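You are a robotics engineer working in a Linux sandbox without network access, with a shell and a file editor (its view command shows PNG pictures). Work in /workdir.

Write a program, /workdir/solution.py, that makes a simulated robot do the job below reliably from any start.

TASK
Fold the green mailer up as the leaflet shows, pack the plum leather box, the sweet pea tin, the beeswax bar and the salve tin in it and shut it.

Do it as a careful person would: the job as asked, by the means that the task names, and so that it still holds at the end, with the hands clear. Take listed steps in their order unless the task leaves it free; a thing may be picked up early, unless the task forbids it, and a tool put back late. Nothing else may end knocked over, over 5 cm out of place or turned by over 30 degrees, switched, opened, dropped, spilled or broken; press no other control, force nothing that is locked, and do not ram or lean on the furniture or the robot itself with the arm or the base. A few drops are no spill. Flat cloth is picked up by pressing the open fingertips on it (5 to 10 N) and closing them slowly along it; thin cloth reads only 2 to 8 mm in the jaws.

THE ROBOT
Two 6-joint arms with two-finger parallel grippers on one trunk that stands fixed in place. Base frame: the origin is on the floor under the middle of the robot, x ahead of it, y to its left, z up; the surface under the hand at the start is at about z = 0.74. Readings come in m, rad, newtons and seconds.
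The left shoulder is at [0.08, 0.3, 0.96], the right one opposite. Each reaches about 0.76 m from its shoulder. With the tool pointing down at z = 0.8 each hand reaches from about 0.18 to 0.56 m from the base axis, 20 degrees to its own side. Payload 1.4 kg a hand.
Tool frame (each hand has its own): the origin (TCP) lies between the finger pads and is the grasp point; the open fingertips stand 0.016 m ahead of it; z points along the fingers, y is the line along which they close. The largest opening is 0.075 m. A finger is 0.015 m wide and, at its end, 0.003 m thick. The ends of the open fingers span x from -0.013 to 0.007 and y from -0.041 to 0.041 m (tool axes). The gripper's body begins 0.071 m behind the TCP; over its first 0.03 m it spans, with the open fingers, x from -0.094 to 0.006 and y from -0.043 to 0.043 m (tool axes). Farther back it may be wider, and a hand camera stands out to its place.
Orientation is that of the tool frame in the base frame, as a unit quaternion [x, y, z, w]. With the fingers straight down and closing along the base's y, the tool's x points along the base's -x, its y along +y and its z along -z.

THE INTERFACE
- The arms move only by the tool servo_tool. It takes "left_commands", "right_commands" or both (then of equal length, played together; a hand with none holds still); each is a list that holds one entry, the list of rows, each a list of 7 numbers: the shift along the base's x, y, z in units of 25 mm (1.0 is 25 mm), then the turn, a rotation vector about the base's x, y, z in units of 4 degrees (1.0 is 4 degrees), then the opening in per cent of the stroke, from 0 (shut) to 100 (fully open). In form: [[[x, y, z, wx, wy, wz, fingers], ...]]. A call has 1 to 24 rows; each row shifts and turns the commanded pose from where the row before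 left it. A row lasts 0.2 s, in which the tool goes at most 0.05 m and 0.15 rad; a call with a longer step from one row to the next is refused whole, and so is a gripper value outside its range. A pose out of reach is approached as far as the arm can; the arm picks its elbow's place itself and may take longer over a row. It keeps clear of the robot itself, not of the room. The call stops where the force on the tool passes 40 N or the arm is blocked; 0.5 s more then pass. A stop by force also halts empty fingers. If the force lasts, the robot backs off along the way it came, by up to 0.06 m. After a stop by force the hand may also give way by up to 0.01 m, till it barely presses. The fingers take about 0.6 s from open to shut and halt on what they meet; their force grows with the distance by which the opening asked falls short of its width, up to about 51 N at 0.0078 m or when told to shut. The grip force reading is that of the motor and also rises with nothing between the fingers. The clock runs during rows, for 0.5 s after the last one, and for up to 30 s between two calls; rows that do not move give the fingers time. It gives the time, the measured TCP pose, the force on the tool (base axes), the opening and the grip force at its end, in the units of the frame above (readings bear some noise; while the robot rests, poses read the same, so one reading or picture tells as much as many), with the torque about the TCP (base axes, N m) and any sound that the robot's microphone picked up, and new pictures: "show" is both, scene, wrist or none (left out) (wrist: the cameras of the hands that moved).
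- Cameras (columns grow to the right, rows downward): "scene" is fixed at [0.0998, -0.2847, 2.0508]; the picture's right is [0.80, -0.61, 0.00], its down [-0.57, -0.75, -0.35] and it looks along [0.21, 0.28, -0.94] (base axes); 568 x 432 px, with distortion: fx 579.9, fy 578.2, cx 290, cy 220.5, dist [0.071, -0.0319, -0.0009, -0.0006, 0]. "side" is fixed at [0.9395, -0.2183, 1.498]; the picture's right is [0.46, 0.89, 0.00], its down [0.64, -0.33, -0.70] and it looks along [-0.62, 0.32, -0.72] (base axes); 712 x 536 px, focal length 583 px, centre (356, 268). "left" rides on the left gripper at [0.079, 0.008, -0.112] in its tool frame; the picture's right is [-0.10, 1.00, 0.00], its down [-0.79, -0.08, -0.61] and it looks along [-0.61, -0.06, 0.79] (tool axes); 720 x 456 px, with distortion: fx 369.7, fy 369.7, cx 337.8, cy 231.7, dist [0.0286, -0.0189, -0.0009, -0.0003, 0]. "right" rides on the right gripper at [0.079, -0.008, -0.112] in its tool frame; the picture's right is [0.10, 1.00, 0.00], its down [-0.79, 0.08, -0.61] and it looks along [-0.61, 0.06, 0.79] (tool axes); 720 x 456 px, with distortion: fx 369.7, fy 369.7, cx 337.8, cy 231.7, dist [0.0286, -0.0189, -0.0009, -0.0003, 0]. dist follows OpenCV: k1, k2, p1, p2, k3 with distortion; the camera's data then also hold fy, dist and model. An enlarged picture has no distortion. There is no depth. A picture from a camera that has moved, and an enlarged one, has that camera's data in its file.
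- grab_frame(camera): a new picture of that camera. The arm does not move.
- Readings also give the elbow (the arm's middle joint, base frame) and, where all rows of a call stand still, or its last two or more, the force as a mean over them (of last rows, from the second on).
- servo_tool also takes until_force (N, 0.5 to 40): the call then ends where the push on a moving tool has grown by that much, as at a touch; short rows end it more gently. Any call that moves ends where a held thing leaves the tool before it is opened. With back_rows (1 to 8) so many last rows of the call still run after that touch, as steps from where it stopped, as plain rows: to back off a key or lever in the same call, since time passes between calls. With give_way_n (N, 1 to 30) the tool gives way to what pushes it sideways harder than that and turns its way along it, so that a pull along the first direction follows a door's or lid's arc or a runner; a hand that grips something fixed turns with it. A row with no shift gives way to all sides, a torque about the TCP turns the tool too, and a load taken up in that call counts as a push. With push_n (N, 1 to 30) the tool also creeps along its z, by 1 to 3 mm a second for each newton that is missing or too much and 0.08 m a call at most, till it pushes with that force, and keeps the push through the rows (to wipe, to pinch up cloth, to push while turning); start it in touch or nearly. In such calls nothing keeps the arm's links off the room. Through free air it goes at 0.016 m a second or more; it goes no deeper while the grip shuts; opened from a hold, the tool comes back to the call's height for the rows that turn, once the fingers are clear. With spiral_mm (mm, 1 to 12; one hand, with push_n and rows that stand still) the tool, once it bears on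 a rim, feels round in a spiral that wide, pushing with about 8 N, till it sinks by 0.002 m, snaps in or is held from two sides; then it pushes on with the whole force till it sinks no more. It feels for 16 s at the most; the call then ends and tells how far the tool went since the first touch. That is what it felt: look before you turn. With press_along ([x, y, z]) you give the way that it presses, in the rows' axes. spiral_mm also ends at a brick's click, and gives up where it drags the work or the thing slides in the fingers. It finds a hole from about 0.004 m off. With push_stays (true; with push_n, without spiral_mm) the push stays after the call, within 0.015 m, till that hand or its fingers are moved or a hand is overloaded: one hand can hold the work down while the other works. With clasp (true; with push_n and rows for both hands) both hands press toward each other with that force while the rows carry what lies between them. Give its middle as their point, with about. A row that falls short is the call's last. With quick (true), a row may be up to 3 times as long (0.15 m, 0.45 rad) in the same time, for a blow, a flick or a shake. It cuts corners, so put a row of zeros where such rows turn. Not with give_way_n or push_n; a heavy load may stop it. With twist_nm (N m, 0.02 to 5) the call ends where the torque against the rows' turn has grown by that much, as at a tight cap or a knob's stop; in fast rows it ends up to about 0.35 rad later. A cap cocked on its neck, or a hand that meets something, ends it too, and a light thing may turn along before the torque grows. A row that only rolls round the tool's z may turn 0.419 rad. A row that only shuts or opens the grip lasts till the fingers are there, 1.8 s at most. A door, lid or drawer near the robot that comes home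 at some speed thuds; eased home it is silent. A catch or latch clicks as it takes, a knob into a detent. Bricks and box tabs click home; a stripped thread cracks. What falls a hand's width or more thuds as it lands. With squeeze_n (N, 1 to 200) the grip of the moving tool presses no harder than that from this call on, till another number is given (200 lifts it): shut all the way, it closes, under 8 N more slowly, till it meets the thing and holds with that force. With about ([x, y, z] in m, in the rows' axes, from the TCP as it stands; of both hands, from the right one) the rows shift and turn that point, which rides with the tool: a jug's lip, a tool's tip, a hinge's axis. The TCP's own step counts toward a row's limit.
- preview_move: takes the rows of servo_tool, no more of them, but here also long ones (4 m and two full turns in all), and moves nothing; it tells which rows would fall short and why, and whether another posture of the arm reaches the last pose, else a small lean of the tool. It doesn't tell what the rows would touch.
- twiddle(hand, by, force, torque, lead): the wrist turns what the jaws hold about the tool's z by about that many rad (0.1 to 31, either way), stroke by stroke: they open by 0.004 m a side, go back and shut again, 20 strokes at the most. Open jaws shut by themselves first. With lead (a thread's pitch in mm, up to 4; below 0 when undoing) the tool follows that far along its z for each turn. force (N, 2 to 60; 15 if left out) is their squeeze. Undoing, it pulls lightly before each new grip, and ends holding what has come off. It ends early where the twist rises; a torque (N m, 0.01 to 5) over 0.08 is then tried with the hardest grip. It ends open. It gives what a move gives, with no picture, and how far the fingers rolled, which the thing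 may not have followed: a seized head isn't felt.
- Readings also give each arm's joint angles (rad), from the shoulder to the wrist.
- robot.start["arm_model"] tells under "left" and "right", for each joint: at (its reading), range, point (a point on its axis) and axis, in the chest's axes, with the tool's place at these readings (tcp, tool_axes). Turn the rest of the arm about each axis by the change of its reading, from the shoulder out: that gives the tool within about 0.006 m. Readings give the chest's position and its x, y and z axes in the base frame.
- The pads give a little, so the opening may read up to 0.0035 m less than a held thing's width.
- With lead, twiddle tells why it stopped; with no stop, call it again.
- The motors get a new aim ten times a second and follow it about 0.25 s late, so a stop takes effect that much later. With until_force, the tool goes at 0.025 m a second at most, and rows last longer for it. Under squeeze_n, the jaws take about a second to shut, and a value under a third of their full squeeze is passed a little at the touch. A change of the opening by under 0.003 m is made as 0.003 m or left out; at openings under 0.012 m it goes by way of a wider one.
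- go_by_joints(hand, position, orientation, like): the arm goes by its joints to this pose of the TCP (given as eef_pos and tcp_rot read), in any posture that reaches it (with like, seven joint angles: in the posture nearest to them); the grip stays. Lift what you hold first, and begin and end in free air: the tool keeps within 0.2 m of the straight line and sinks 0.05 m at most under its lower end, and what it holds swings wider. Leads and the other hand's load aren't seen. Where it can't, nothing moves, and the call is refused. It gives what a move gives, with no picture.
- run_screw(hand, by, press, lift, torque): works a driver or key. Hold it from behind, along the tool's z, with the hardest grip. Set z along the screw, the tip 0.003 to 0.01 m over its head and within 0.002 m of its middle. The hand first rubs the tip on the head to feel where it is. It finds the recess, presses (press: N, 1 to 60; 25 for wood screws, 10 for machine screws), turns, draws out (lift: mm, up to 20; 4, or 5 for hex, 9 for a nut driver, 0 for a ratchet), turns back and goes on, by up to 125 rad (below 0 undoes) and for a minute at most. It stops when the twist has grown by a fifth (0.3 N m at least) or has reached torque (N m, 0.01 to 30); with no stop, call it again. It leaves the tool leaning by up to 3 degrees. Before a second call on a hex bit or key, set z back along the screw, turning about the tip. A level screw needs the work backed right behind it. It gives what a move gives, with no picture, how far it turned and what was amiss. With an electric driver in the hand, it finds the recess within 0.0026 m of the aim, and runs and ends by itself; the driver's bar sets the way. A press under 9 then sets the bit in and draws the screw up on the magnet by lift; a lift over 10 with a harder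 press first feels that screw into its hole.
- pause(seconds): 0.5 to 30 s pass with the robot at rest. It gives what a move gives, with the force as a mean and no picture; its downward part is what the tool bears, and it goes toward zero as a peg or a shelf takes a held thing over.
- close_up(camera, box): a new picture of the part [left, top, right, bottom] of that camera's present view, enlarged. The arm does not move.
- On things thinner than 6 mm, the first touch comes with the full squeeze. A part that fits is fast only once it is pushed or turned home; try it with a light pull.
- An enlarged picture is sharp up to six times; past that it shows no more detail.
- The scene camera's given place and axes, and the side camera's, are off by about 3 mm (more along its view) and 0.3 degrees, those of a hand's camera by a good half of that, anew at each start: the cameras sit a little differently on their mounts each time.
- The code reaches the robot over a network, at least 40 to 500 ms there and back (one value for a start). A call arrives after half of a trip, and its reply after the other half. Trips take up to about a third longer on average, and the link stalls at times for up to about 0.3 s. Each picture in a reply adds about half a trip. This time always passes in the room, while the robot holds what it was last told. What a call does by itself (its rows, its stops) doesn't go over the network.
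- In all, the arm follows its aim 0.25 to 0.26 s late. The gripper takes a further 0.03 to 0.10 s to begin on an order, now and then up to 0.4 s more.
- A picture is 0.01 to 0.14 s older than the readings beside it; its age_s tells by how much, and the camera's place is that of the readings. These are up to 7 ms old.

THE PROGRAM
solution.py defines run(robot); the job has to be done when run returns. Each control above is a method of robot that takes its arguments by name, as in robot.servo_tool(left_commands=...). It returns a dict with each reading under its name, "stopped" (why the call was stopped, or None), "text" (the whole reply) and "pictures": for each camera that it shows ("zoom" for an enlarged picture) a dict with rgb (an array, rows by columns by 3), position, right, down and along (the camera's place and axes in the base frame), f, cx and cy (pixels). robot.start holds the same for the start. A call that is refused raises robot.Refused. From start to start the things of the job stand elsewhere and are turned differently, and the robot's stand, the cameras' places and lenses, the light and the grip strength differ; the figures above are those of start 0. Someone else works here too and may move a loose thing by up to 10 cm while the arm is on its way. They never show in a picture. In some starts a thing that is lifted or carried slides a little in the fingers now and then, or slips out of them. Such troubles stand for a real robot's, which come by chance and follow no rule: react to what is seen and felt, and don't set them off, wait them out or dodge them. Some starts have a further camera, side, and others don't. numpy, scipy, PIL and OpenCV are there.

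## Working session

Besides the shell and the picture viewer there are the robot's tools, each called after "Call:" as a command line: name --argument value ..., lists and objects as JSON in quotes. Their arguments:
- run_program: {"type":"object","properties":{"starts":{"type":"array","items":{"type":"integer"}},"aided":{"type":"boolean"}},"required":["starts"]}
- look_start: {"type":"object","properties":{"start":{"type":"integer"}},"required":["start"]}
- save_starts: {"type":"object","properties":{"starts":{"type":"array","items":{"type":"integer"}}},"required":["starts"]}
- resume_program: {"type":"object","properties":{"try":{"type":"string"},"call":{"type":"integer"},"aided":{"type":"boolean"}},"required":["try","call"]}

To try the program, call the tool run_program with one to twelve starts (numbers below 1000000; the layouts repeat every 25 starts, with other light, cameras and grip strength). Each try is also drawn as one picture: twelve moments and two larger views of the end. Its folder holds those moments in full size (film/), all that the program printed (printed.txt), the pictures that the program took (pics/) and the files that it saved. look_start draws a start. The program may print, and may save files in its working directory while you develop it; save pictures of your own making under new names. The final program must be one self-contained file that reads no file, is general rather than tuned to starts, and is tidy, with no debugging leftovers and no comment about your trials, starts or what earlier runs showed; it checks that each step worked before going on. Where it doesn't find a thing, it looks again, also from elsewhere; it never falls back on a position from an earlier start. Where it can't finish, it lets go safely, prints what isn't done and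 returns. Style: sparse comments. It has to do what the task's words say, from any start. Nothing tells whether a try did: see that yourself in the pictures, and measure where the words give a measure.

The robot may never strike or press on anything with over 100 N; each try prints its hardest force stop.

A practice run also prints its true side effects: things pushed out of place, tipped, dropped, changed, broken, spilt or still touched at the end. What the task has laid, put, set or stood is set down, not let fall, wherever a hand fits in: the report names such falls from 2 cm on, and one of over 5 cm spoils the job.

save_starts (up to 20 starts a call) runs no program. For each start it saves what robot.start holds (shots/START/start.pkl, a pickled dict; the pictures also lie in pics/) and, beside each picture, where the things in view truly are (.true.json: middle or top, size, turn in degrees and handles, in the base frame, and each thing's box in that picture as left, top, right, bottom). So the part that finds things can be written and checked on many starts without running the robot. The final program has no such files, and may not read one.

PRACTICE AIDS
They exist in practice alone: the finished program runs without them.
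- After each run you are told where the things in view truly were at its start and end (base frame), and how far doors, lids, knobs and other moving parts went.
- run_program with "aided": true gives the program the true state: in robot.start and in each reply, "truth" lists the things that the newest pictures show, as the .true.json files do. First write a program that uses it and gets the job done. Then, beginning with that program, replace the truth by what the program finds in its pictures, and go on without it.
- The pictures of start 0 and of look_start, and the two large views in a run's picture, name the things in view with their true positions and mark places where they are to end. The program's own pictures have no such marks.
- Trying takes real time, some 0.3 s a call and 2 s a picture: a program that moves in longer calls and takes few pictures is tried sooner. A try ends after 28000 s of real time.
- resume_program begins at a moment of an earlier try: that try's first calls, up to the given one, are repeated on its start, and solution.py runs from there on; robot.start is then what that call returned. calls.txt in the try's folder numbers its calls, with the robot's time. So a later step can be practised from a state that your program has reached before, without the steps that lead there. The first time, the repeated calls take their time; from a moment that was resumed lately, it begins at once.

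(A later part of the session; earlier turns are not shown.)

```bash
cd /workdir; sed -n 1,330p src/g_work.py
```

```text
def facing(z, x):
    z = unit(z)
    x = unit(x - z * (z @ x))
    return np.c_[x, np.cross(z, x), z]


def by_tip(R, point, tip=TIP):
    return pose(R, point - R @ tip)


def upright(most):
    return ORIENTATIONS[-ORIENTATIONS[:, 2, 2] > np.cos(rad(most))]


def crease(fold, angle, rest):
    """About the torque that holds a crease at this angle."""
    return PANELS[fold].length * (0.75 + angle / 400) * min((angle - rest) / (12 + 0.8 * max(rest, 0)), 1)


def rest_after(angle):
    return 0.58 * (angle - 12)


DIRECTIONS = np.array([unit(d) for d in product((-1, -0.4, 0, 0.4, 1), repeat=3) if max(map(abs, d)) == 1])
HOLD, CLAMP, BRIDGE, SQUEEZE, SPAN = 20, 14, 22, 28, 0.07
ROUTES = ((0.02, 12), (0.008, 150), (0.002, 150))
# Rolling a side: angles of its two top creases, the fingertip's place on the inner wall, tilt, push, drag, the outer finger's place.
ROLL = ((23, 9, 36, 11, 2, 0.5, 200), (30, 9, 26, 11, 3, 1, 200), (55, 9, 24, 11, 3.6, 0.5, 200), (80, 10, 24, 12, 4.3, 0.5, 200),
        (95, 18, 24, 12, 4.6, 1, 132), (93, 42, 29, 9, 4.3, 2, 126), (92, 62, 38, 4, 3.5, 2, 118), (90, 77, 46, 0, 3, 2, 115),
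        (90, 84, 49, 0, 1, 1, 114))
STEPWISE = False
SIDES = {hand: [f'{hand} {name}' for name in ('outer', 'top', 'inner')] for hand in HANDS}
HOLDING = np.array([rot(EZ, rad(turn)) @ DOWN @ rot(EY, rad(lean)) for turn in range(0, 360, 30) for lean in (-12, 0, 12, 24)])
PARKED = {hand: Aim(pose(facing(-EZ, np.array([-0.5, s, 0])), (0.31, 0.3 * s, 0.93)), 0.04) for hand, s in SIDE.items()}


class Plan:
    """A stroke of one hand from a free entry on, with the pose in which the other hand holds the mailer down."""

    def __init__(self, cost, hand, entry, path, hold=None):
        self.cost, self.hand, self.entry, self.path, self.hold = cost, hand, entry, path, hold


class Key:
    """A moment of a stroke across a crease. The fingertip's place and its push are given outward and up."""

    def __init__(self, state, tip, tilt, gap, push):
        self.state, self.tip, self.tilt, self.gap, self.push = state, np.array(tip), tilt, gap, push


def best_plan(plans, what, good=10):
    found = []
    for plan in filter(None, plans):
        found.append(plan)
        if plan.cost < good:
            break
    if not found:
        raise Failure(f'no hand can get at the {what}')
    return min(found, key=lambda plan: plan.cost)


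class Hands(Sight):
    """Travel through free space, and holding the mailer down."""

    holding, firm, way_out = None, False, None

    def fences(self):
        """Boxes round the leaflet and the neighbouring workplace; an item that lies there shows that they end sooner."""
        for T, _ in self.things.values():
            x, y, _ = apply(inv(self.home), T[:3, 3])
            if x > 0.26 and abs(y) > 0.12:
                self.bounds[int(y > 0)] = min(self.bounds[int(y > 0)], abs(y) - 0.07)
            self.bounds[2] = max(self.bounds[2], 0.075 - y)
        right, left, far = self.bounds
        return [(self.home @ pose(rot(EY, rad(27)), (0.335, 0, 0)) @ pose(p=(0.1, (left - right) / 2, 0.1)), np.array([0.1, (left + right) / 2, 0.26])),
                (self.home @ pose(p=(0.1, -0.2 - far, 0)), mm(400, 200, 150))]

    def space(self, changes=None, without=()):
        panels = {name: T for name, T in self.belief.poses(changes).items() if name not in without}
        return Space(panels, self.fences() + [box for name, box in self.things.items() if name not in without], self.cargo)

    def grips(self, hand):
        return self.holding == hand and self.firm

    def hold(self, hand, way_out, firm=True):
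        self.let_go()
        self.holding, self.way_out, self.firm = hand, way_out, firm

    def room(self, hand, changes=None, without=(), alone=False):
        """The space of a working hand, beside the other one where that grips a wall or is to be parked."""
        other, space = OTHER[hand], self.space(changes, without)
        aim = self.arms[other].aim if self.grips(other) else PARKED[other] if alone else None
        return space.beside(other, aim.T, aim.gap, aim.push) if aim else space

    def ways(self, goals):
        """Clear ways for the hands, taken in the order given, or None."""
        now, ways, alone = {hand: arm.aim for hand, arm in self.arms.items()}, {}, self.space()
        for hand, goal in goals.items():
            other, gap = now[OTHER[hand]], goal.gap
            space = alone.beside(OTHER[hand], other.T, other.gap, other.push)
            if space.cost(hand, goal.T[None], gap)[0] > alone.cost(hand, goal.T[None], gap)[0] + TIGHT:
                return None
            gaps = {now[hand].gap, gap}
            way = next(filter(None, (route(hand, now[hand].T, goal.T, gaps, space, *ask) for ask in ROUTES)), None)
            if not way:
                return None
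            near = sum(space.cost(hand, np.array(way), max(gaps), extra) > 30 for extra in (0.018, 0.035))
            pace = 0.45 + 0.45 * np.max([np.pad(near, 2)[k:k + len(way)] for k in (1, 2, 3)], 0)
            ways[hand] = [Aim(T, gap if k > len(way) // 3 else now[hand].gap, rows=pace[k]) for k, T in enumerate(way)] + [goal]
            now[hand] = goal
        return ways

    def together(self, ways):
        balls = []
        for hand, way in ways.items():
            at = spread(self.arms[hand].aim, way, 0.045, 0.135)[1]
            balls.append(body(hand, solve_joints(hand, np.array([at(t).T for t in np.arange(1, 20) / 20])), STROKE, COARSE))
        return apart(*balls).min() > ARM_MARGIN

    def arrange(self, goals, last=False):
        """Bring the hands to these aims through free space."""
        goals = {hand: goal for hand, goal in goals.items()
                 if max(*distance(self.arms[hand].aim.T, goal.T), abs(self.arms[hand].aim.gap - goal.gap)) > 1e-4}
        if not goals:
            return
        if self.holding in goals:
            self.let_go()
        ways = self.ways(goals) or len(goals) > 1 and self.ways(dict(reversed(goals.items())))
        if not ways:
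            if last:
                raise Failure('there is no clear way for the hands')
            self.arrange({hand: PARKED[hand] for hand in HANDS if hand in goals or not self.grips(hand)}, True)
            return self.arrange(goals, True)
        for batch in [ways] if len(ways) > 1 and self.together(ways) else [dict([way]) for way in ways.items()]:
            self.move(batch, 0.045, 0.135, carrying=bool(self.cargo))

    def way_off(self, hand, T, gap, space):
        """The nearest free pose to which a hand gets straight from where it touches."""
        lengths = np.arange(0.007, 0.08, 0.007)
        poses = pose(p=DIRECTIONS[:, None] * lengths[:, None]) @ T
        pierced = space.pierced(hand, np.concatenate([[[T]] * len(poses), poses], 1), gap)
        best = np.argsort(space.cost(hand, poses[:, 1], gap, 0.009) + 1e4 * pierced[:, 3])[:36]
        poses = poses[best]
        cost = space.cost(hand, poses.reshape(-1, 4, 4), gap, 0.009).reshape(poses.shape[:2]) + 1e4 * pierced[best]
        total = np.cumsum(cost, 1) / 4 + 6 * cost + 400 * lengths + 3 * (poses[:, -1:, :3, 3] - T[:3, 3]) @ T[:3, 2] / lengths[-1]
        return poses[:, 2:].reshape(-1, 4, 4)[total[:, 2:].argmin()]

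    def holder(self, hand, names, spaces, points, pushes):
        """The best pose in which an open hand holds the mailer down against these pushes, its lack of room and its drawbacks."""
        M, poses = self.belief.M, self.belief.poses()
        grid = np.array([(x, y, CARD) for x in np.arange(-0.05, 0.26, 0.025) for y in np.arange(-0.224, 0.23, 0.032)])
        T = M @ by_tip(HOLDING[None], grid[:, None]).reshape(-1, 4, 4)
        if self.holding == hand:
            T = np.r_[T, [self.arms[hand].aim.T]]
        for jaw in (1, -1):
            tips = T[:, :3] @ (0, jaw * SPAN / 2, TIP[2], 1)
            T = T[np.min([PANELS[name].beyond(apply(inv(poses[name]), tips)[:, :2]) for name in names], 0) < -0.009]
        twist = np.abs(np.cross(T[:, None, :3, 3] - points, pushes)[..., 2]).max(1)
        wish = (twist / 0.12) ** 2 + (deg(np.arccos(-T[:, 2, 2])) / 8) ** 2 + 4 * np.any(T != self.arms[hand].aim.T, (1, 2))
        strokes = np.stack([pose(p=0.03 * EZ) @ T] + [T] * len(spaces), 1)
        best, worst = choose(hand, strokes, [Station(spaces[0], SPAN)] + [Station(space, SPAN, -HOLD * EZ) for space in spaces], wish)
        return T[best], worst, wish[best]

    def held(self, cost, hand, entry, path, states, supports=('floor',)):
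        """The plan for a stroke through these states with a hold by the other hand, or None."""
        if self.grips(OTHER[hand]):
            return Plan(cost, hand, entry, path)
        spaces = [self.space(state).beside(hand, aim.T, aim.gap, aim.push) for state, aim in zip(states, path)]
        points, pushes = np.array([apply(aim.T, TIP) for aim in path]), np.array([aim.push for aim in path])
        hold, tight, drawback = self.holder(OTHER[hand], supports, spaces, points, pushes)
        log('   plan', hand, round(cost), round(tight), round(drawback, 1), (apply(inv(self.belief.M), hold[:3, 3]) * 1000).round())
        return Plan(cost + tight + drawback, hand, entry, path, hold) if tight < TIGHT else None

    def begin(self, plan, force=HOLD):
        """Go to the plan's entry, hold the mailer down, look from close by and move the plan to where the mailer is seen."""
        other, before, goals = OTHER[plan.hand], self.belief.M, {plan.hand: plan.entry}
        if plan.hold is None:
            if not self.grips(other):
                goals = {other: PARKED[other], **goals}
        elif self.holding != other or np.any(plan.hold != self.arms[other].aim.T):
            goals[other] = Aim(shifted(plan.hold, 0.03 * EZ), SPAN)
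        self.arrange(goals)
        if plan.hold is not None and self.holding != other:
            self.arrange({other: Aim(shifted(plan.hold, 0.03 * EZ), SPAN)})
            self.move({other: [Aim(shifted(plan.hold, 0.009 * EZ))]}, 0.012)
            self.touch({other: [Aim(plan.hold), Aim(plan.hold, SPAN, -2 * EZ, 3), Aim(plan.hold, SPAN, -force * EZ)]})
            self.hold(other, 0.03 * EZ, False)
        self.look([plan.hand])
        change = self.belief.M @ inv(before)
        return [Aim(change @ aim.T, aim.gap, change[:3, :3] @ aim.push) for aim in plan.path]

    def touch(self, paths):
        """A slow move into contact; a force stop at the first touch is no harm."""
        try:
            self.move(paths, 0.003)
        except Stopped:
            self.move(paths, 0.002)

    def let_go(self):
        hand = self.holding
        if hand:
            T, self.holding = self.arms[hand].aim.T, None
            if self.arms[hand].aim.gap < 0.005:
                self.move({hand: [Aim(T, push=-EZ / 2)]})
                self.arms[hand].contact = TIP
                self.move({hand: [Aim(T, min(self.arms[hand].gap + 0.024, STROKE))]}, squeeze_n=200)
                self.move({hand: [Aim(shifted(T, self.way_out))]}, 0.018)
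            else:
                self.move({hand: [Aim(T, push=-2 * EZ), Aim(shifted(T, 0.005 * EZ), rows=1.5), Aim(shifted(T, self.way_out))]}, 0.02)
            self.arms[hand].contact = TIP

    def creased(self, state):
        for fold, angle in state.items():
            self.belief.set(fold, max(self.belief[fold][0], rad(rest_after(angle))), rad(4 + angle / 25))


class Work(Hands):
    """The strokes that fold the card."""

    def edge_keys(self, fold, name, spot, way, finger, angles, force, depth, tilt, gap, bend=()):
        """Keys that push a panel's edge up; force, depth, tilt and gap are tables over the angle."""
        keys, start, sunk = [], angles[0], None
        for angle in angles:
            state = {fold: angle, **{other: max(self.belief.angles[other], min(0.8 * (angle - start), most)) for other, most in zip(bend, (24, 11))}}
            edge = apply(panel_poses(np.eye(4), {**self.belief.angles, **state})[name], spot)
            u, z, sunk = edge @ way, edge[2], min(edge[2], 0.015) if sunk is None else sunk
            push, deep, lean, wide = (np.interp(angle, *table) for table in (force, depth, tilt, gap))
            need = crease(fold, angle, start)
            lift = max((need - push * z) / max(u - PANELS[fold].point @ way, 0.01), -0.3 * push)
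            deep, lean = max(deep / 1000, sunk), rad(lean)
            u += (finger < 0) * (0.003 + 0.107 * deep) - deep * np.sin(lean)
            keys.append(Key(state, (u, max(z - deep * np.cos(lean), 0)), deg(lean), wide / 1000, (-push, lift)))
        return keys

    def plan_across(self, hand, way, finger, keys, places, leans, touched, supports=('floor',), signs=(1, -1)):
        """The best stroke through the keys by the outer (1) or the inner (-1) finger.

        Places along the crease and pairs of first and last sideways leans come with what each costs."""
        M, first = self.belief.M, keys[0]
        out, along = M[:3, :3] @ way, M[:3, :3] @ np.cross(EZ, way)
        keys = [Key(first.state, first.tip + offset, first.tilt, first.gap, (0, 0)) for offset in ((0.011, 0.035), (0.011, 0))] + keys
        shares = np.clip((np.array([max(key.state.values()) + sum(key.state.values()) for key in keys]) - 50) / 90, 0, 1)
        strokes, wish = [], []
        for (place, dislike), sign, (start, end, strain) in product(places, signs, leans):
            strokes.append([])
            wish.append(dislike + strain)
            for key, share in zip(keys, shares):
                lean = start + share * (end - start)
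                R = rot(along, rad(key.tilt)) @ rot(out, rad(lean)) @ facing(-EZ, sign * along)
                tip = TIP + (0.006 * np.clip(-sign * lean / 4, -1, 1) * (1 - share), finger * sign * key.gap / 2, 0)
                strokes[-1].append(by_tip(R, M[:3, 3] + key.tip[0] * out + place * along + key.tip[1] * EZ, tip))
        pushes = [key.push[0] * out + key.push[1] * EZ for key in keys]
        stations = [Station(self.room(hand, key.state, touched * (k > 1)), key.gap, push) for k, (key, push) in enumerate(zip(keys, pushes))]
        best, worst = choose(hand, np.array(strokes), stations, wish)
        log('   across', hand, round(worst), round(wish[best], 1), str(list(product(places, signs, leans))[best]).replace('np.float64', ''))
        if worst < TIGHT:
            entry, *path = (Aim(T, key.gap, push) for T, key, push in zip(strokes[best], keys, pushes))
            return self.held(worst + wish[best], hand, entry, path, [key.state for key in keys[1:]], supports)

    def meet(self, plan, force=HOLD):
        """Set a finger against the edge; returns the rest of the stroke, moved to where the edge was felt."""
        hand, (beside, edge, *arc) = plan.hand, self.begin(plan, force)
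        out = unit(beside.T[:3, 3] - edge.T[:3, 3])
        down = -2 * EZ * (apply(beside.T, TIP)[2] < TABLE_Z + 0.006)
        self.move({hand: [Aim(shifted(beside.T, 0.008 * EZ))]}, 0.012)
        self.settle([hand], 0.004)
        self.touch({hand: [Aim(beside.T, push=down)]})
        if not down.any():
            return [edge, *arc]
        self.move({hand: [Aim(edge.T, push=0.75 * down), Aim(edge.T, push=edge.push + down / 2)]}, 0.005)
        miss = self.arms[hand].T[:3, 3] - edge.T[:3, 3]
        log('   miss', (miss @ self.belief.M[:3, :3] * 1000).round(1))
        if abs(miss @ out) < 0.011:
            return [Aim(shifted(aim.T, miss), aim.gap, aim.push) for aim in arc]

    def leave(self, hand, out):
        T = self.arms[hand].aim.T
        self.move({hand: [Aim(shifted(T, d * out + h * EZ)) for d, h in ((0.003, 0), (0.014, 0.012), (0.014, 0.03))]}, 0.015)

    def plan_pry(self, hand, wall):
        ear, way = f'{hand} {wall} ear', SIDE[hand] * EY
        keys = self.edge_keys(ear, ear, 0.1666 * way, way, 1, steps(0, 44, 9), ((0, 44), (5, 4.4)), ([0], [0]), ([0], [5]), ([0], [50]))
        places = [(SIDE[hand] * PANELS[wall].axis[1] * x, 0) for x in mm(88, 96, 104)]
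        return self.plan_across(hand, way, 1, keys, places, [(a, a, (a / 3) ** 2) for a in range(-12, 13, 4)], [ear], ('floor', wall))

    def pry(self, plan):
        """Lift a flat panel by the friction of a finger pad against its edge."""
        arc = self.meet(plan)
        if arc and STEPWISE:
            for aim in arc:
                self.move({plan.hand: [aim]}, 0.009)
                self.report()
        elif arc:
            self.move({plan.hand: arc}, 0.009)
            self.report()
        self.leave(plan.hand, SIDE[plan.hand] * self.belief.M[:3, 1])

    def plan_grip(self, hand):
        """A grip on the front wall, from its present slant to upright."""
        M, s, now = self.belief.M, SIDE[hand], self.belief.angles['front']
        axis, angles = (PANELS['front'].point, EY), steps(max(now, min(now + 25, 62)), 87, 12)
        strokes, wish = [], []
        for y, lean in product((45, 60, 75), (8, 16, 24)):
            upright = by_tip(rot(EX, -s * rad(lean)) @ facing(-EZ, s * EY), mm(-66.5, s * y, 41))
            arc = [hinge(*axis, rad(a - 90)) @ upright for a in angles]
            first = by_tip(arc[0][:3, :3], apply(hinge(*axis, rad(now - 90)) @ upright, TIP))
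            strokes.append(M @ [shifted(first, -0.05 * first[:3, 2]), first, *arc])
            wish.append(((y - 60) / 10) ** 2 + ((lean - 16) / 5) ** 2)
        stations = [Station(self.room(hand, None, without, True), 0.04) for without in ([], ['front'])]
        stations += [Station(self.space({'front': a}, ['front']), 0, -CLAMP * EZ * (a > 86)) for a in angles]
        best, worst = choose(hand, np.array(strokes), stations, wish)
        log('   grip', hand, round(worst), best)
        if worst < TIGHT:
            entry, first, *arc = strokes[best]
            return Plan(worst, hand, Aim(entry, 0.04), [Aim(first, 0.04)] + [Aim(T, 0, -3 * EZ) for T in arc])

    def grip_front(self, plan):
        """Grip the front wall and stand it upright; this hand then holds the mailer."""
        hand, (first, shut, *arc) = plan.hand, self.begin(plan)
        self.move({hand: [Aim(shifted(first.T, -0.03 * first.T[:3, 2]))]}, 0.012)
        self.settle([hand], 0.004)
        self.move({hand: [first]}, 0.012)
        self.move({hand: [Aim(first.T, 0.018), Aim(shut.T, 0, -EZ, 3)]}, rest=2, squeeze_n=40)
        self.let_go()
        self.move({hand: arc + [Aim(arc[-1].T, 0, -CLAMP * EZ)]}, 0.008, 0.06)
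        self.hold(hand, -0.045 * arc[-1].T[:3, 2])
        self.belief.set('front', rad(87), rad(3))
```

```bash
cd /workdir; sed -n 331,541p src/g_work.py; cat src/h_lid.py
```

```text
    def plan_bridge(self, hand):
        """The open fingers' slanted edges laid across both ears of one side, which holds the front and the back upright."""
        s, ear, now = SIDE[hand], f'{hand} back ear', self.belief.angles['back']
        angles, ears, gap = steps(now, 92, 10), [ear, f'{hand} front ear'], 0.066
        frames = [self.belief.poses({'back': a})[ear] for a in angles]
        options, strokes = list(product((36, 40, 45, 50), (-0.01, 0, 0.012), (-10, 0, 10))), []
        for lean, along, turn in options:
            R = self.belief.M[:3, :3] @ rot(EZ, rad(turn)) @ rot(EX, -s * rad(lean)) @ facing(-EZ, -s * EY)
            bar = SLANT + along * unit((-88, 0, -73)) + EY * np.sign(R[:, 1] @ self.belief.M[:3, 0]) * (gap / 2 + 0.0025)
            path = [by_tip(R, apply(frame, mm(129.5, s * 134, 1.4)), bar) for frame in frames]
            strokes.append([shifted(path[0], 0.03 * EZ), *path])
        pushes = [-crease('back', a, now - 3) / 0.029 * frame[:3, 0] for a, frame in zip(angles, frames)]
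        stations = [Station(self.room(hand), gap)] + [Station(self.room(hand, {'back': a}, ears), gap, push) for a, push in zip(angles, pushes)]
        stations[-1].push = -BRIDGE * EZ
        best, worst = choose(hand, np.array(strokes), stations, [((lean - 41) / 4) ** 2 + (along / 0.008) ** 2 + (turn / 4) ** 2 for lean, along, turn in options])
        log('   bridge', hand, round(worst), options[best])
        if worst < TIGHT:
            entry, *path = strokes[best]
            return Plan(worst, hand, Aim(entry, gap), [Aim(T, gap, push) for T, push in zip(path, pushes)])

    def bridge(self, plan):
        hand, path = plan.hand, self.begin(plan)
        self.arms[hand].contact = SLANT
        self.move({hand: [Aim(shifted(path[0].T, 0.008 * EZ))]}, 0.012)
        self.settle([hand], 0.004)
        self.move({hand: path + [Aim(path[-1].T, push=-BRIDGE * EZ, rows=3)]}, 0.006)
        self.report()
        self.hold(hand, 0.03 * EZ)
        for wall in ('front', 'back'):
            self.belief.set(wall, rad(91), rad(2))

    def plan_flap(self, hand, force=4.5, tilt=5):
        outer, top, inner = SIDES[hand]
        way = SIDE[hand] * EY
        keys = self.edge_keys(outer, inner, 0.2483 * way, way, 1, (0, 4, 9, 16, 24, 33, 44, 56), ((10, 35, 60), (force, 2.8, 1.5)),
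                              ((24, 56), (0, 12)), ([0], [tilt]), ([0], [60]), (top, inner))
        leans = [(-SIDE[hand] * a, -SIDE[hand] * b, (a / 3) ** 2 + ((b - a) / 12) ** 2) for a in range(-4, 13, 4) for b in range(-8, 33, 8)]
        return self.plan_across(hand, way, 1, keys, [(x, 0) for x in mm(-16, -8, 0, 8, 16)], leans, SIDES[hand])

    def plan_side(self, hand):
        outer, top, inner = SIDES[hand]
        way = SIDE[hand] * EY
        keys = self.edge_keys(outer, inner, 0.2483 * way, way, -1, steps(self.belief.angles[outer], 80, 12), ((35, 60), (2.2, 1.4)),
                              ([0], [24]), ([0], [11]), ((35, 70), (52, 70)), (top, inner))
        for first, second, radius, tilt, force, drag, outside in ROLL:
            state = {outer: 90, top: first, inner: second}
            frame = panel_poses(np.eye(4), state)[inner]
            tip = apply(frame, (0.1831 + radius / 1000) * way)
            u, push = tip @ way + 0.003 * (first < 70), force * frame[:3, 2] + drag * frame[:3, :3] @ way
            keys.append(Key(state, (u, tip[2]), tilt, min(outside / 1000 - u, 0.07), (min(push @ way, 0), push[2])))
        places = [(-SIDE[hand] * x, ((x - 0.012) / 0.008) ** 2) for x in mm(4, 12, 20)]
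        leans = [(-SIDE[hand] * a, -SIDE[hand] * b, ((b - a) / 12) ** 2 + ((b - 42) / 3) ** 2) for a in range(0, 33, 8) for b in (39, 42, 45)]
        return self.plan_across(hand, way, -1, keys, places, leans, [outer, top, inner, f'{hand} front ear', f'{hand} back ear'], signs=[SIDE[hand]])

    def roll_side(self, plan):
        """Pry a side up, roll its inner wall over and squeeze it home; this hand then grips the side."""
        hand, arc = plan.hand, self.meet(plan)
        out = SIDE[hand] * self.belief.M[:3, 1]
        if not arc:
            return self.leave(hand, out)
        self.move({hand: arc[:-4]}, 0.012)
        self.report()
        self.move({hand: arc[-4:]}, 0.007)
        self.report()
        return self.seat(hand)

    def pinch(self, hand, squeeze):
        """Shut the jaws on a side wall; returns the pose into which the wall has drawn them."""
        arm, across = self.arms[hand], self.belief.M[:3, 1]
        self.move({hand: [Aim(arm.aim.T, 0)]}, rest=2, squeeze_n=squeeze)
        return shifted(arm.aim.T, across * ((arm.T - arm.aim.T)[:3, 3] @ across))

    def seat(self, hand):
        """Pinch a rolled side shut and press its tabs home with the palm; this hand then grips the side."""
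        arm, clicks = self.arms[hand], self.clicks
        for squeeze, force in ((40, 24), (50, 30)):
            T = self.pinch(hand, squeeze)
            self.report()
            low = shifted(T, (TABLE_Z + 0.075 - apply(T, PALM)[2]) * EZ)
            arm.contact = PALM
            self.move({hand: [Aim(T, 0, rows=2), Aim(low, 0, -10 * EZ, 4), Aim(low, 0, -force * EZ, 5)]}, 0.004, rest=2, squeeze_n=6)
            self.report()
            if self.clicks >= clicks + 2:
                break
            self.move({hand: [Aim(low, 0, -2 * EZ), Aim(T, 0, rows=2)]})
        self.move({hand: [Aim(low, 0, -CLAMP * EZ, 3)]}, squeeze_n=30)
        self.hold(hand, 0.075 * EZ)
        for name in SIDES[hand]:
            self.belief.set(name, rad(90), rad(1))
        return self.clicks > clicks

    def plan_astride(self, hand, height, leans, places):
        """The open jaws lowered over a folded side wall."""
        options = list(product(leans, places))
        poses = self.belief.M @ np.array([by_tip(rot(EY, -rad(lean)) @ DOWN, mm(x, SIDE[hand] * 104.5, height)) for lean, x in options])
        strokes = np.stack([pose(p=(92 - height) / 1000 * EZ) @ poses, poses, poses], 1)
        stations = [Station(self.room(hand), 0.036), Station(self.room(hand, None, SIDES[hand]), 0.036),
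                    Station(self.space(None, SIDES[hand] + [f'{hand} wing']), 0.01, -CLAMP * EZ)]
        best, worst = choose(hand, strokes, stations, [leans.index(lean) + places.index(x) for lean, x in options])
        log('   astride', hand, round(worst), options[best])
        if worst < TIGHT:
            return Plan(worst, hand, Aim(strokes[best, 0], 0.036), [Aim(poses[best], 0.036)])

    def lower_astride(self, plan):
        hand, (aim,) = plan.hand, self.begin(plan)
        self.move({hand: [Aim(shifted(aim.T, (plan.entry.T - plan.path[0].T)[:3, 3] - 0.01 * EZ), rows=2), aim]}, 0.012)

    def grip_side(self, hand):
        """Hold the box by a side wall."""
        if self.holding != hand:
            self.let_go()
            self.lower_astride(best_plan([self.plan_astride(hand, 42, (42, 34, 50, 26, 58), (-12, -24, 0, -36))], 'side wall'))
            T = self.pinch(hand, 35)
            self.move({hand: [Aim(T, 0, -CLAMP * EZ, 3)]})
            self.hold(hand, 0.05 * EZ)

    def plan_hoist(self, hand, wall, angle):
        M, s, angles = self.belief.M, SIDE[hand], steps(self.belief.angles[wall], angle, 12)
        turns = np.array([hinge(PANELS[wall].point, PANELS[wall].axis, rad(a)) for a in angles])
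        options = list(product((1, -1), range(-8, 49, 8)))
        grips = [by_tip(rot(EX, -s * rad(lean)) @ facing(-EZ, x * EY), mm(-100 * PANELS[wall].axis[1], s * (133 - lean / 6), 3.3 + 0.1 * abs(lean)))
                 for x, lean in options]
        strokes = np.array([M @ turns[0] @ np.concatenate([[shifted(T, 0.04 * EZ)], inv(turns[0]) @ turns @ T]) for T in grips])
        stations = [Station(self.room(hand, alone=True), STROKE)]
        stations += [Station(self.room(hand, {wall: a}, [f'{hand} {wall} ear'], True), 0.064) for a in angles]
        best, worst = choose(hand, strokes, stations, [(lean / 12) ** 2 for _, lean in options])
        log('   hoist', hand, wall, angle, round(worst), options[best])
        if worst < TIGHT:
            entry, *path = strokes[best]
            return Plan(worst, hand, Aim(entry, STROKE), [Aim(T, STROKE, -1.3 * EZ) for T in path])

    def hoist(self, plan):
        """Start a wall's fold by taking its raised ear by both edges and turning it; returns the way it went."""
        hand, (grip, *arc) = plan.hand, self.begin(plan)
        self.move({hand: [Aim(shifted(grip.T, 0.022 * EZ))]}, 0.012)
        self.settle([hand], 0.003)
        self.move({hand: [Aim(shifted(grip.T, 0.007 * EZ))]}, 0.008)
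        self.touch({hand: [Aim(grip.T, push=-EZ)]})
        self.move({hand: [Aim(grip.T, 0, -EZ)]}, rest=2, squeeze_n=SQUEEZE)
        self.hold(hand, -0.058 * grip.T[:3, 2])
        if self.arms[hand].gap < 0.05:
            return self.let_go()
        self.move({hand: [Aim(aim.T, 0, aim.push) for aim in arc]}, 0.01, 0.08)
        self.way_out = -0.058 * arc[-1].T[:3, 2]
        self.report()
        return arc

    def behind(self, hand, names, spot, frame):
        """Puts the shut fingers, however they are turned, against the panels' outer face with their tips at the spot."""
        centres, radii, jaws = FINE[hand]
        near = (jaws != 0) & (centres[:, 2] > -0.03)
        centres, radii = centres[near] - TIP, radii[near]

        def place(R):
            X = centres @ R.transpose(0, 2, 1) @ frame[:3, :3]
            flat = (X[..., :2] + spot[:2]).reshape(-1, 2)
            over = np.min([PANELS[name].beyond(flat) for name in names], 0).reshape(X.shape[:2]) < 0.003
            sink = np.where(over, X[..., 2] + radii, 0).max(1)
            points = apply(frame, spot) - sink[:, None] * frame[:3, 2]
            return by_tip(R, points), (sink / 0.003) ** 2 + 8 * (1 + R[:, 2, 2]) ** 2 + 4 * (1 - R[:, :, 2] @ frame[:3, 2])

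        return place

    def plan_push(self, hand, names, spots, states, supports=('floor',), press=0):
        frames = [self.belief.poses(state)[names[0]] for state in states]
        spots, stations, other = np.broadcast_to(spots, (len(states), 3)), [], OTHER[hand]
        for k, (state, frame, spot) in enumerate(zip(states, frames, spots)):
            fold, angle = next(iter(state.items()))
            lever = np.linalg.norm(np.cross(spot - PANELS[fold].point, PANELS[fold].axis))
            push = crease(fold, angle, states[0][fold]) / lever * frame[:3, 2] - press * (k == len(states) - 1) * EZ
            stations.append(Station(self.room(hand, state), 0, push, self.behind(hand, names, spot, frame)))
        path, worst = steer(hand, stations)
        for again in (True, False):
            if worst > TIGHT:
                log('   steer', hand, worst)
                return None
            aims = [Aim(T, 0, station.push) for T, station in zip(path, stations)]
            plan = self.held(worst, hand, None, aims, states, supports)
            if plan:
                space = self.room(hand) if plan.hold is None else self.space().beside(other, plan.hold, SPAN, -HOLD * EZ)
                plan.entry, plan.states = Aim(self.way_off(hand, path[0], 0, space), 0), states
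                return plan
            if again:
                points, pushes = np.array([T[:3, 3] for T in path]), np.array([station.push for station in stations])
                guess = [station.space.beside(hand, by_tip(facing(f[:3, 2] * 0.3 - EZ - 0.7 * SIDE[hand] * EY, -EX), p), 0)
                         for station, f, p in zip(stations, frames, points)]
                hold = self.holder(other, supports, guess, points, pushes)[0]
                for station in stations:
                    station.space = station.space.beside(other, hold, SPAN, -HOLD * EZ)
                path, worst = steer(hand, stations)

    def push(self, plan, press=0.0):
        """Fold through the plan's states with shut fingertips."""
        hand, path = plan.hand, self.begin(plan)
        self.move({hand: path[:1]}, 0.008)
        if STEPWISE:
            for k in range(1, len(path), 2):
                self.move({hand: path[k:k + 2]}, 0.014)
                self.report()
        else:
            self.move({hand: path[1:]}, 0.014)
        last = path[-1]
        if press:
            self.move({hand: [Aim(last.T, 0, last.push + press * unit(last.push))]}, rest=1)
        self.report()
        fold = next(iter(plan.states[-1]))
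        self.creased({fold: plan.states[-1][fold]})
        rests, other = self.belief.angles, self.arms[OTHER[hand]].aim
        back = [aim.T for aim, state in zip(path, plan.states) if state[fold] > rests[fold] - 25]
        off = self.way_off(hand, back[0], 0, self.space().beside(OTHER[hand], other.T, other.gap, other.push))
        self.move({hand: [Aim(T) for T in back[::-1] + [off]]}, 0.025)


# Shutting: angles of the lid and the tuck, the tool's lean toward the robot, the push away from the robot.
SHUT = ((12, 68, -5, 0), (28, 68, -8, 0), (42, 68, -6, 0.5), (48, 80, 0, 2.5), (50, 96, 12, 4.2), (51, 108, 19, 5), (52, 115, 22, 5.3), (68, 113, 30, 4.8))
PRESS = ((72, 14), (81, 8), (90, 4))
LID_END = 0.2635


class Lid(Work):
    """The strokes that fold the tuck and the wings and shut the lid."""

    def plan_tuck(self, hand, angle, lid):
        s, now = SIDE[hand], self.belief.angles
        states = [{'tuck': a, 'lid': np.interp(a, (max(40, now['tuck']), angle), (now['lid'], lid))} for a in steps(now['tuck'], angle, 13)]
        frames = np.array([self.belief.poses(state)['tuck'] for state in states])
        options, strokes = list(product(range(20, 86, 5), (1, -1), (24, 34), (45, 66))), []
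        for slant, sign, along, across in options:
            z = -np.cos(rad(slant)) * EX - s * np.sin(rad(slant)) * EY
            path = frames @ by_tip(facing(z, sign * np.cross(EZ, z)), LID_END * EX + mm(along, s * across, 1.4))
            strokes.append([shifted(path[0], -0.06 * path[0][:3, 2]), *path[[0, *range(len(path))]]])
        stations = [Station(self.room(hand), 0.044), Station(self.room(hand, None, ['tuck']), 0.044)]
        stations += [Station(self.room(hand, state, ['tuck']), 0.004) for state in states]
        best, worst = choose(hand, np.array(strokes), stations, [((slant - 50) / 20) ** 2 for slant, *_ in options])
        log('   tuck', hand, round(worst), options[best])
        if worst < TIGHT:
            entry, _, *path = strokes[best]
            plan = Plan(worst, hand, Aim(entry, 0.044), [Aim(T, 0) for T in path])
            plan.states = states
            return plan

    def fold_tuck(self, plan):
        """Pinch the tuck and turn it."""
        hand, (grip, *arc) = plan.hand, self.begin(plan)
        self.move({hand: [Aim(shifted(grip.T, -0.045 * grip.T[:3, 2]), rows=2), Aim(grip.T)]}, 0.015)
        self.move({hand: [Aim(grip.T, 0.015), Aim(grip.T, 0, rows=3)]}, rest=1, squeeze_n=40)
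        self.move({hand: arc}, 0.012, 0.11, rest=1)
        self.report()
        self.creased({'tuck': plan.states[-1]['tuck'] - 5})
        back = [aim for aim, state in zip(arc, plan.states[1:]) if state['tuck'] > self.belief.angles['tuck'] - 7][::-1]
        T = back[-1].T
        self.move({hand: back + [Aim(T, 0.03, rows=4), Aim(shifted(T, -0.06 * T[:3, 2]))]}, 0.018, 0.13, squeeze_n=200)

    def plan_wing(self, hand):
        """One open finger swings the wing round, while the other passes behind the lid."""
        s, wing, now, gap = SIDE[hand], f'{hand} wing', self.belief.angles, 0.066
        angles = steps(min(now[wing], 90) - 1, 135, 14)
        states = [{wing: a, 'lid': now['lid'] + 8 * np.cos(rad(a)) * min((a - angles[0]) / 20, 1)} for a in angles]
        frames = [self.belief.poses(state)[wing] for state in states]
        points = [apply(frame, mm(192, s * 140, -3 * np.clip(np.cos(rad(a)) * 2, 0, 1))) for a, frame in zip(angles, frames)]
        points.insert(0, points[0] - 0.018 * frames[0][:3, 2])
        lid, options, strokes = self.belief.poses()['lid'][:3, :3], list(product(range(20, 61, 8), (0, -12, 12, 24))), []
        for slant, swing in options:
            R = lid @ rot(EX, s * rad(swing)) @ facing(-np.sin(rad(slant)) * EX - s * np.cos(rad(slant)) * EY, EX)
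            strokes.append([by_tip(R, point, TIP + (0.005, np.sign(R[:, 1] @ lid[:, 2]) * gap / 2, 0)) for point in points])
        pushes = [1.15 * crease(wing, a, angles[0]) / 0.044 * frame[:3, 2] for a, frame in zip(angles, frames)]
        stations = [Station(self.room(hand), gap)] + [Station(self.room(hand, state, [wing]), gap, push) for state, push in zip(states, pushes)]
        best, worst = choose(hand, np.array(strokes), stations, [((slant - 36) / 10) ** 2 + (swing / 8) ** 2 for slant, swing in options])
        log('   wing', hand, round(worst), options[best])
        if worst < TIGHT:
            entry, *path = strokes[best]
            return Plan(worst, hand, Aim(entry, gap), [Aim(T, gap, push) for T, push in zip(path, pushes)])

    def fold_wing(self, plan):
        """Swing a wing round and squeeze it flat against the lid."""
        hand, path = plan.hand, self.begin(plan)
        self.move({hand: path[:1]}, 0.01)
        if STEPWISE:
            for aim in path[1:]:
                self.move({hand: [aim]}, 0.007)
                self.report()
        else:
            self.move({hand: path[1:]}, 0.007)
            self.report()
        T = path[-1].T
        self.move({hand: [Aim(T, 0.03, path[-1].push, 3), Aim(T, 0.016, rows=2)]}, rest=2, squeeze_n=200)
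        self.report()
        self.move({hand: [Aim(T, plan.entry.gap, rows=3), Aim(shifted(T, 0.06 * SIDE[hand] * self.belief.M[:3, 1]))]}, 0.018)
        self.creased({f'{hand} wing': 158})

    def plan_backstop(self, hand):
        """The shut fingers set on the table with their straight edge along the back wall."""
        s, gap, options = SIDE[hand], 0.006, list(product((45, 50, 55, 60), (30, 40, 50, 60), (1, 4)))
        poses = self.belief.M @ np.array([by_tip(rot(EZ, -s * rad(swing)) @ rot(EX, -s * rad(lean)) @ DOWN, mm(74, s * y, 4.7)) for lean, y, swing in options])
        strokes = np.stack([pose(p=self.belief.M[:3, :3] @ mm(22, s * 10, 25)) @ poses, poses], 1)
        stations = [Station(self.room(hand, alone=True), gap), Station(self.space(None, ['back', 'lid', 'floor', f'{hand} back ear', *SIDES[hand]]), gap, -CLAMP * EZ)]
        best, worst = choose(hand, strokes, stations, [((y - 30) / 10) ** 2 + swing / 2 for _, y, swing in options])
        log('   backstop', hand, round(worst), options[best])
        if worst < TIGHT:
            return Plan(worst, hand, Aim(strokes[best, 0], gap), [Aim(poses[best], gap)])

    def backstop(self, plan):
        hand, (aim,) = plan.hand, self.begin(plan)
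        out = self.belief.M[:3, 0]
        self.move({hand: [Aim(shifted(aim.T, 0.008 * (out + EZ)))]}, 0.012)
        self.settle([hand], 0.003)
        self.touch({hand: [Aim(shifted(aim.T, 0.003 * EZ)), Aim(aim.T, push=-2 * EZ, rows=2), Aim(aim.T, push=-CLAMP * EZ)]})
        self.hold(hand, 0.025 * (out + EZ))

    def shutting(self, slope):
        """Moments of shutting: fold angles, the point between the fingertips, the jaws' line and opening, the push.

        While the lid is high, the tool leans toward the robot by up to this slope more."""
        now, moments = self.belief.angles, []
        fallen = now['back'] - 90
        keys = [key for key in SHUT if key[0] > min(now['lid'] + fallen + 5, 47)]
        for lid, tuck, lean, force in [(now['lid'] + fallen, now['tuck'], keys[0][2], 0), *keys]:
            state, high = {'lid': lid - fallen, 'tuck': tuck}, np.interp(lid, (0, 44), (1, 0))
            frames, across = panel_poses(np.eye(4), {**now, **state}), rot(EY, -rad(lean + high * slope)) @ EX
            tip, normal = apply(frames['tuck'], (LID_END + 0.037) * EX), frames['lid'][:3, 2]
            gap = min(max((frames['lid'][:3, 3] - tip) @ normal / (across @ normal), 0.03) + 0.04 * high, 0.073)
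            moments.append((state, tip + gap / 2 * across, across, gap, (force, 0, -1.6)))
        state, middle, across, gap, _ = moments[0]
        moments.insert(0, (state, middle + mm(-10, 0, 36), across, gap, (0, 0, 0)))
        for lid, lean in PRESS:
            state, across = {'lid': lid - fallen, 'tuck': 166 - 0.85 * lid}, rot(EY, -rad(lean)) @ EX
            tip = apply(panel_poses(np.eye(4), {**now, **state})['lid'], (LID_END - 0.04) * EX)
            moments.append((state, tip - 0.035 * across, across, 0.07, (0, 0, -2.5)))
        return moments

    def plan_shut(self, hand, slope):
        """One finger leads the lid down while the other bends the tuck in behind the front wall."""
        M, s, moments = self.belief.M, SIDE[hand], self.shutting(slope)
        options, strokes = list(product((-50, -35, -20, 0), (0, 10, 20, 30), (0, 10, 20), (1, -1))), []
        for y, first, last, sign in options:
            rolls = np.interp([state['lid'] for state, *_ in moments], (0, 50), (first, last))
            strokes.append([M @ by_tip(rot(across, -s * rad(roll)) @ facing(np.cross(EY, across), sign * EY), middle + mm(0, s * y, 0),
                                       TIP + (0.006 * s * sign * min(roll / 8, 1), 0, 0)) for (_, middle, across, _, _), roll in zip(moments, rolls)])
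        stations = [Station(self.room(hand, state, alone=True), gap, M[:3, :3] @ push) for state, _, _, gap, push in moments]
        wish = [((y + 50) / 10) ** 2 + (first / 15) ** 2 + (last / 8) ** 2 + (slope / 15) ** 2 for y, first, last, _ in options]
        best, worst = choose(hand, np.array(strokes), stations, wish)
        log('   shut', hand, slope, round(worst), options[best], [round(1000 * station.gap) for station in stations])
        if worst < TIGHT:
            entry, *path = (Aim(T, station.gap, station.push) for T, station in zip(strokes[best], stations))
            return Plan(worst + wish[best], hand, entry, path)

    def shut(self, plan):
        hand, path = plan.hand, self.begin(plan)
        *lower, bent, inside = path[:-len(PRESS)]
        self.move({hand: [Aim(shifted(path[0].T, 0.012 * EZ), path[0].gap)]}, 0.012)
        self.move({hand: lower[:-2]}, 0.008, 0.06)
        self.report()
        lead = np.zeros(3)
        for aim in (*lower[-2:], bent, inside):
            self.move({hand: [Aim(shifted(aim.T, lead), aim.gap, aim.push)]}, 0.006, 0.05)
            lead = np.clip(lead + 0.9 * (aim.T - self.arms[hand].T)[:3, 3], -0.02, 0.02)
            log('      lead', (lead @ self.belief.M[:3, :3] * 1000).round(1))
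            self.report()
        self.move({hand: path[-len(PRESS):]}, 0.008, 0.06)
        self.report()
        T = path[-1].T
        self.move({hand: [Aim(T, push=-12 * EZ, rows=4)]}, rest=2)
        self.report()
        self.move({hand: [Aim(T, push=-2 * EZ, rows=2), Aim(shifted(T, 0.02 * EZ), rows=4)]}, 0.012)
        self.report()
        self.move({hand: [Aim(shifted(T, 0.09 * EZ))]}, 0.012)
```

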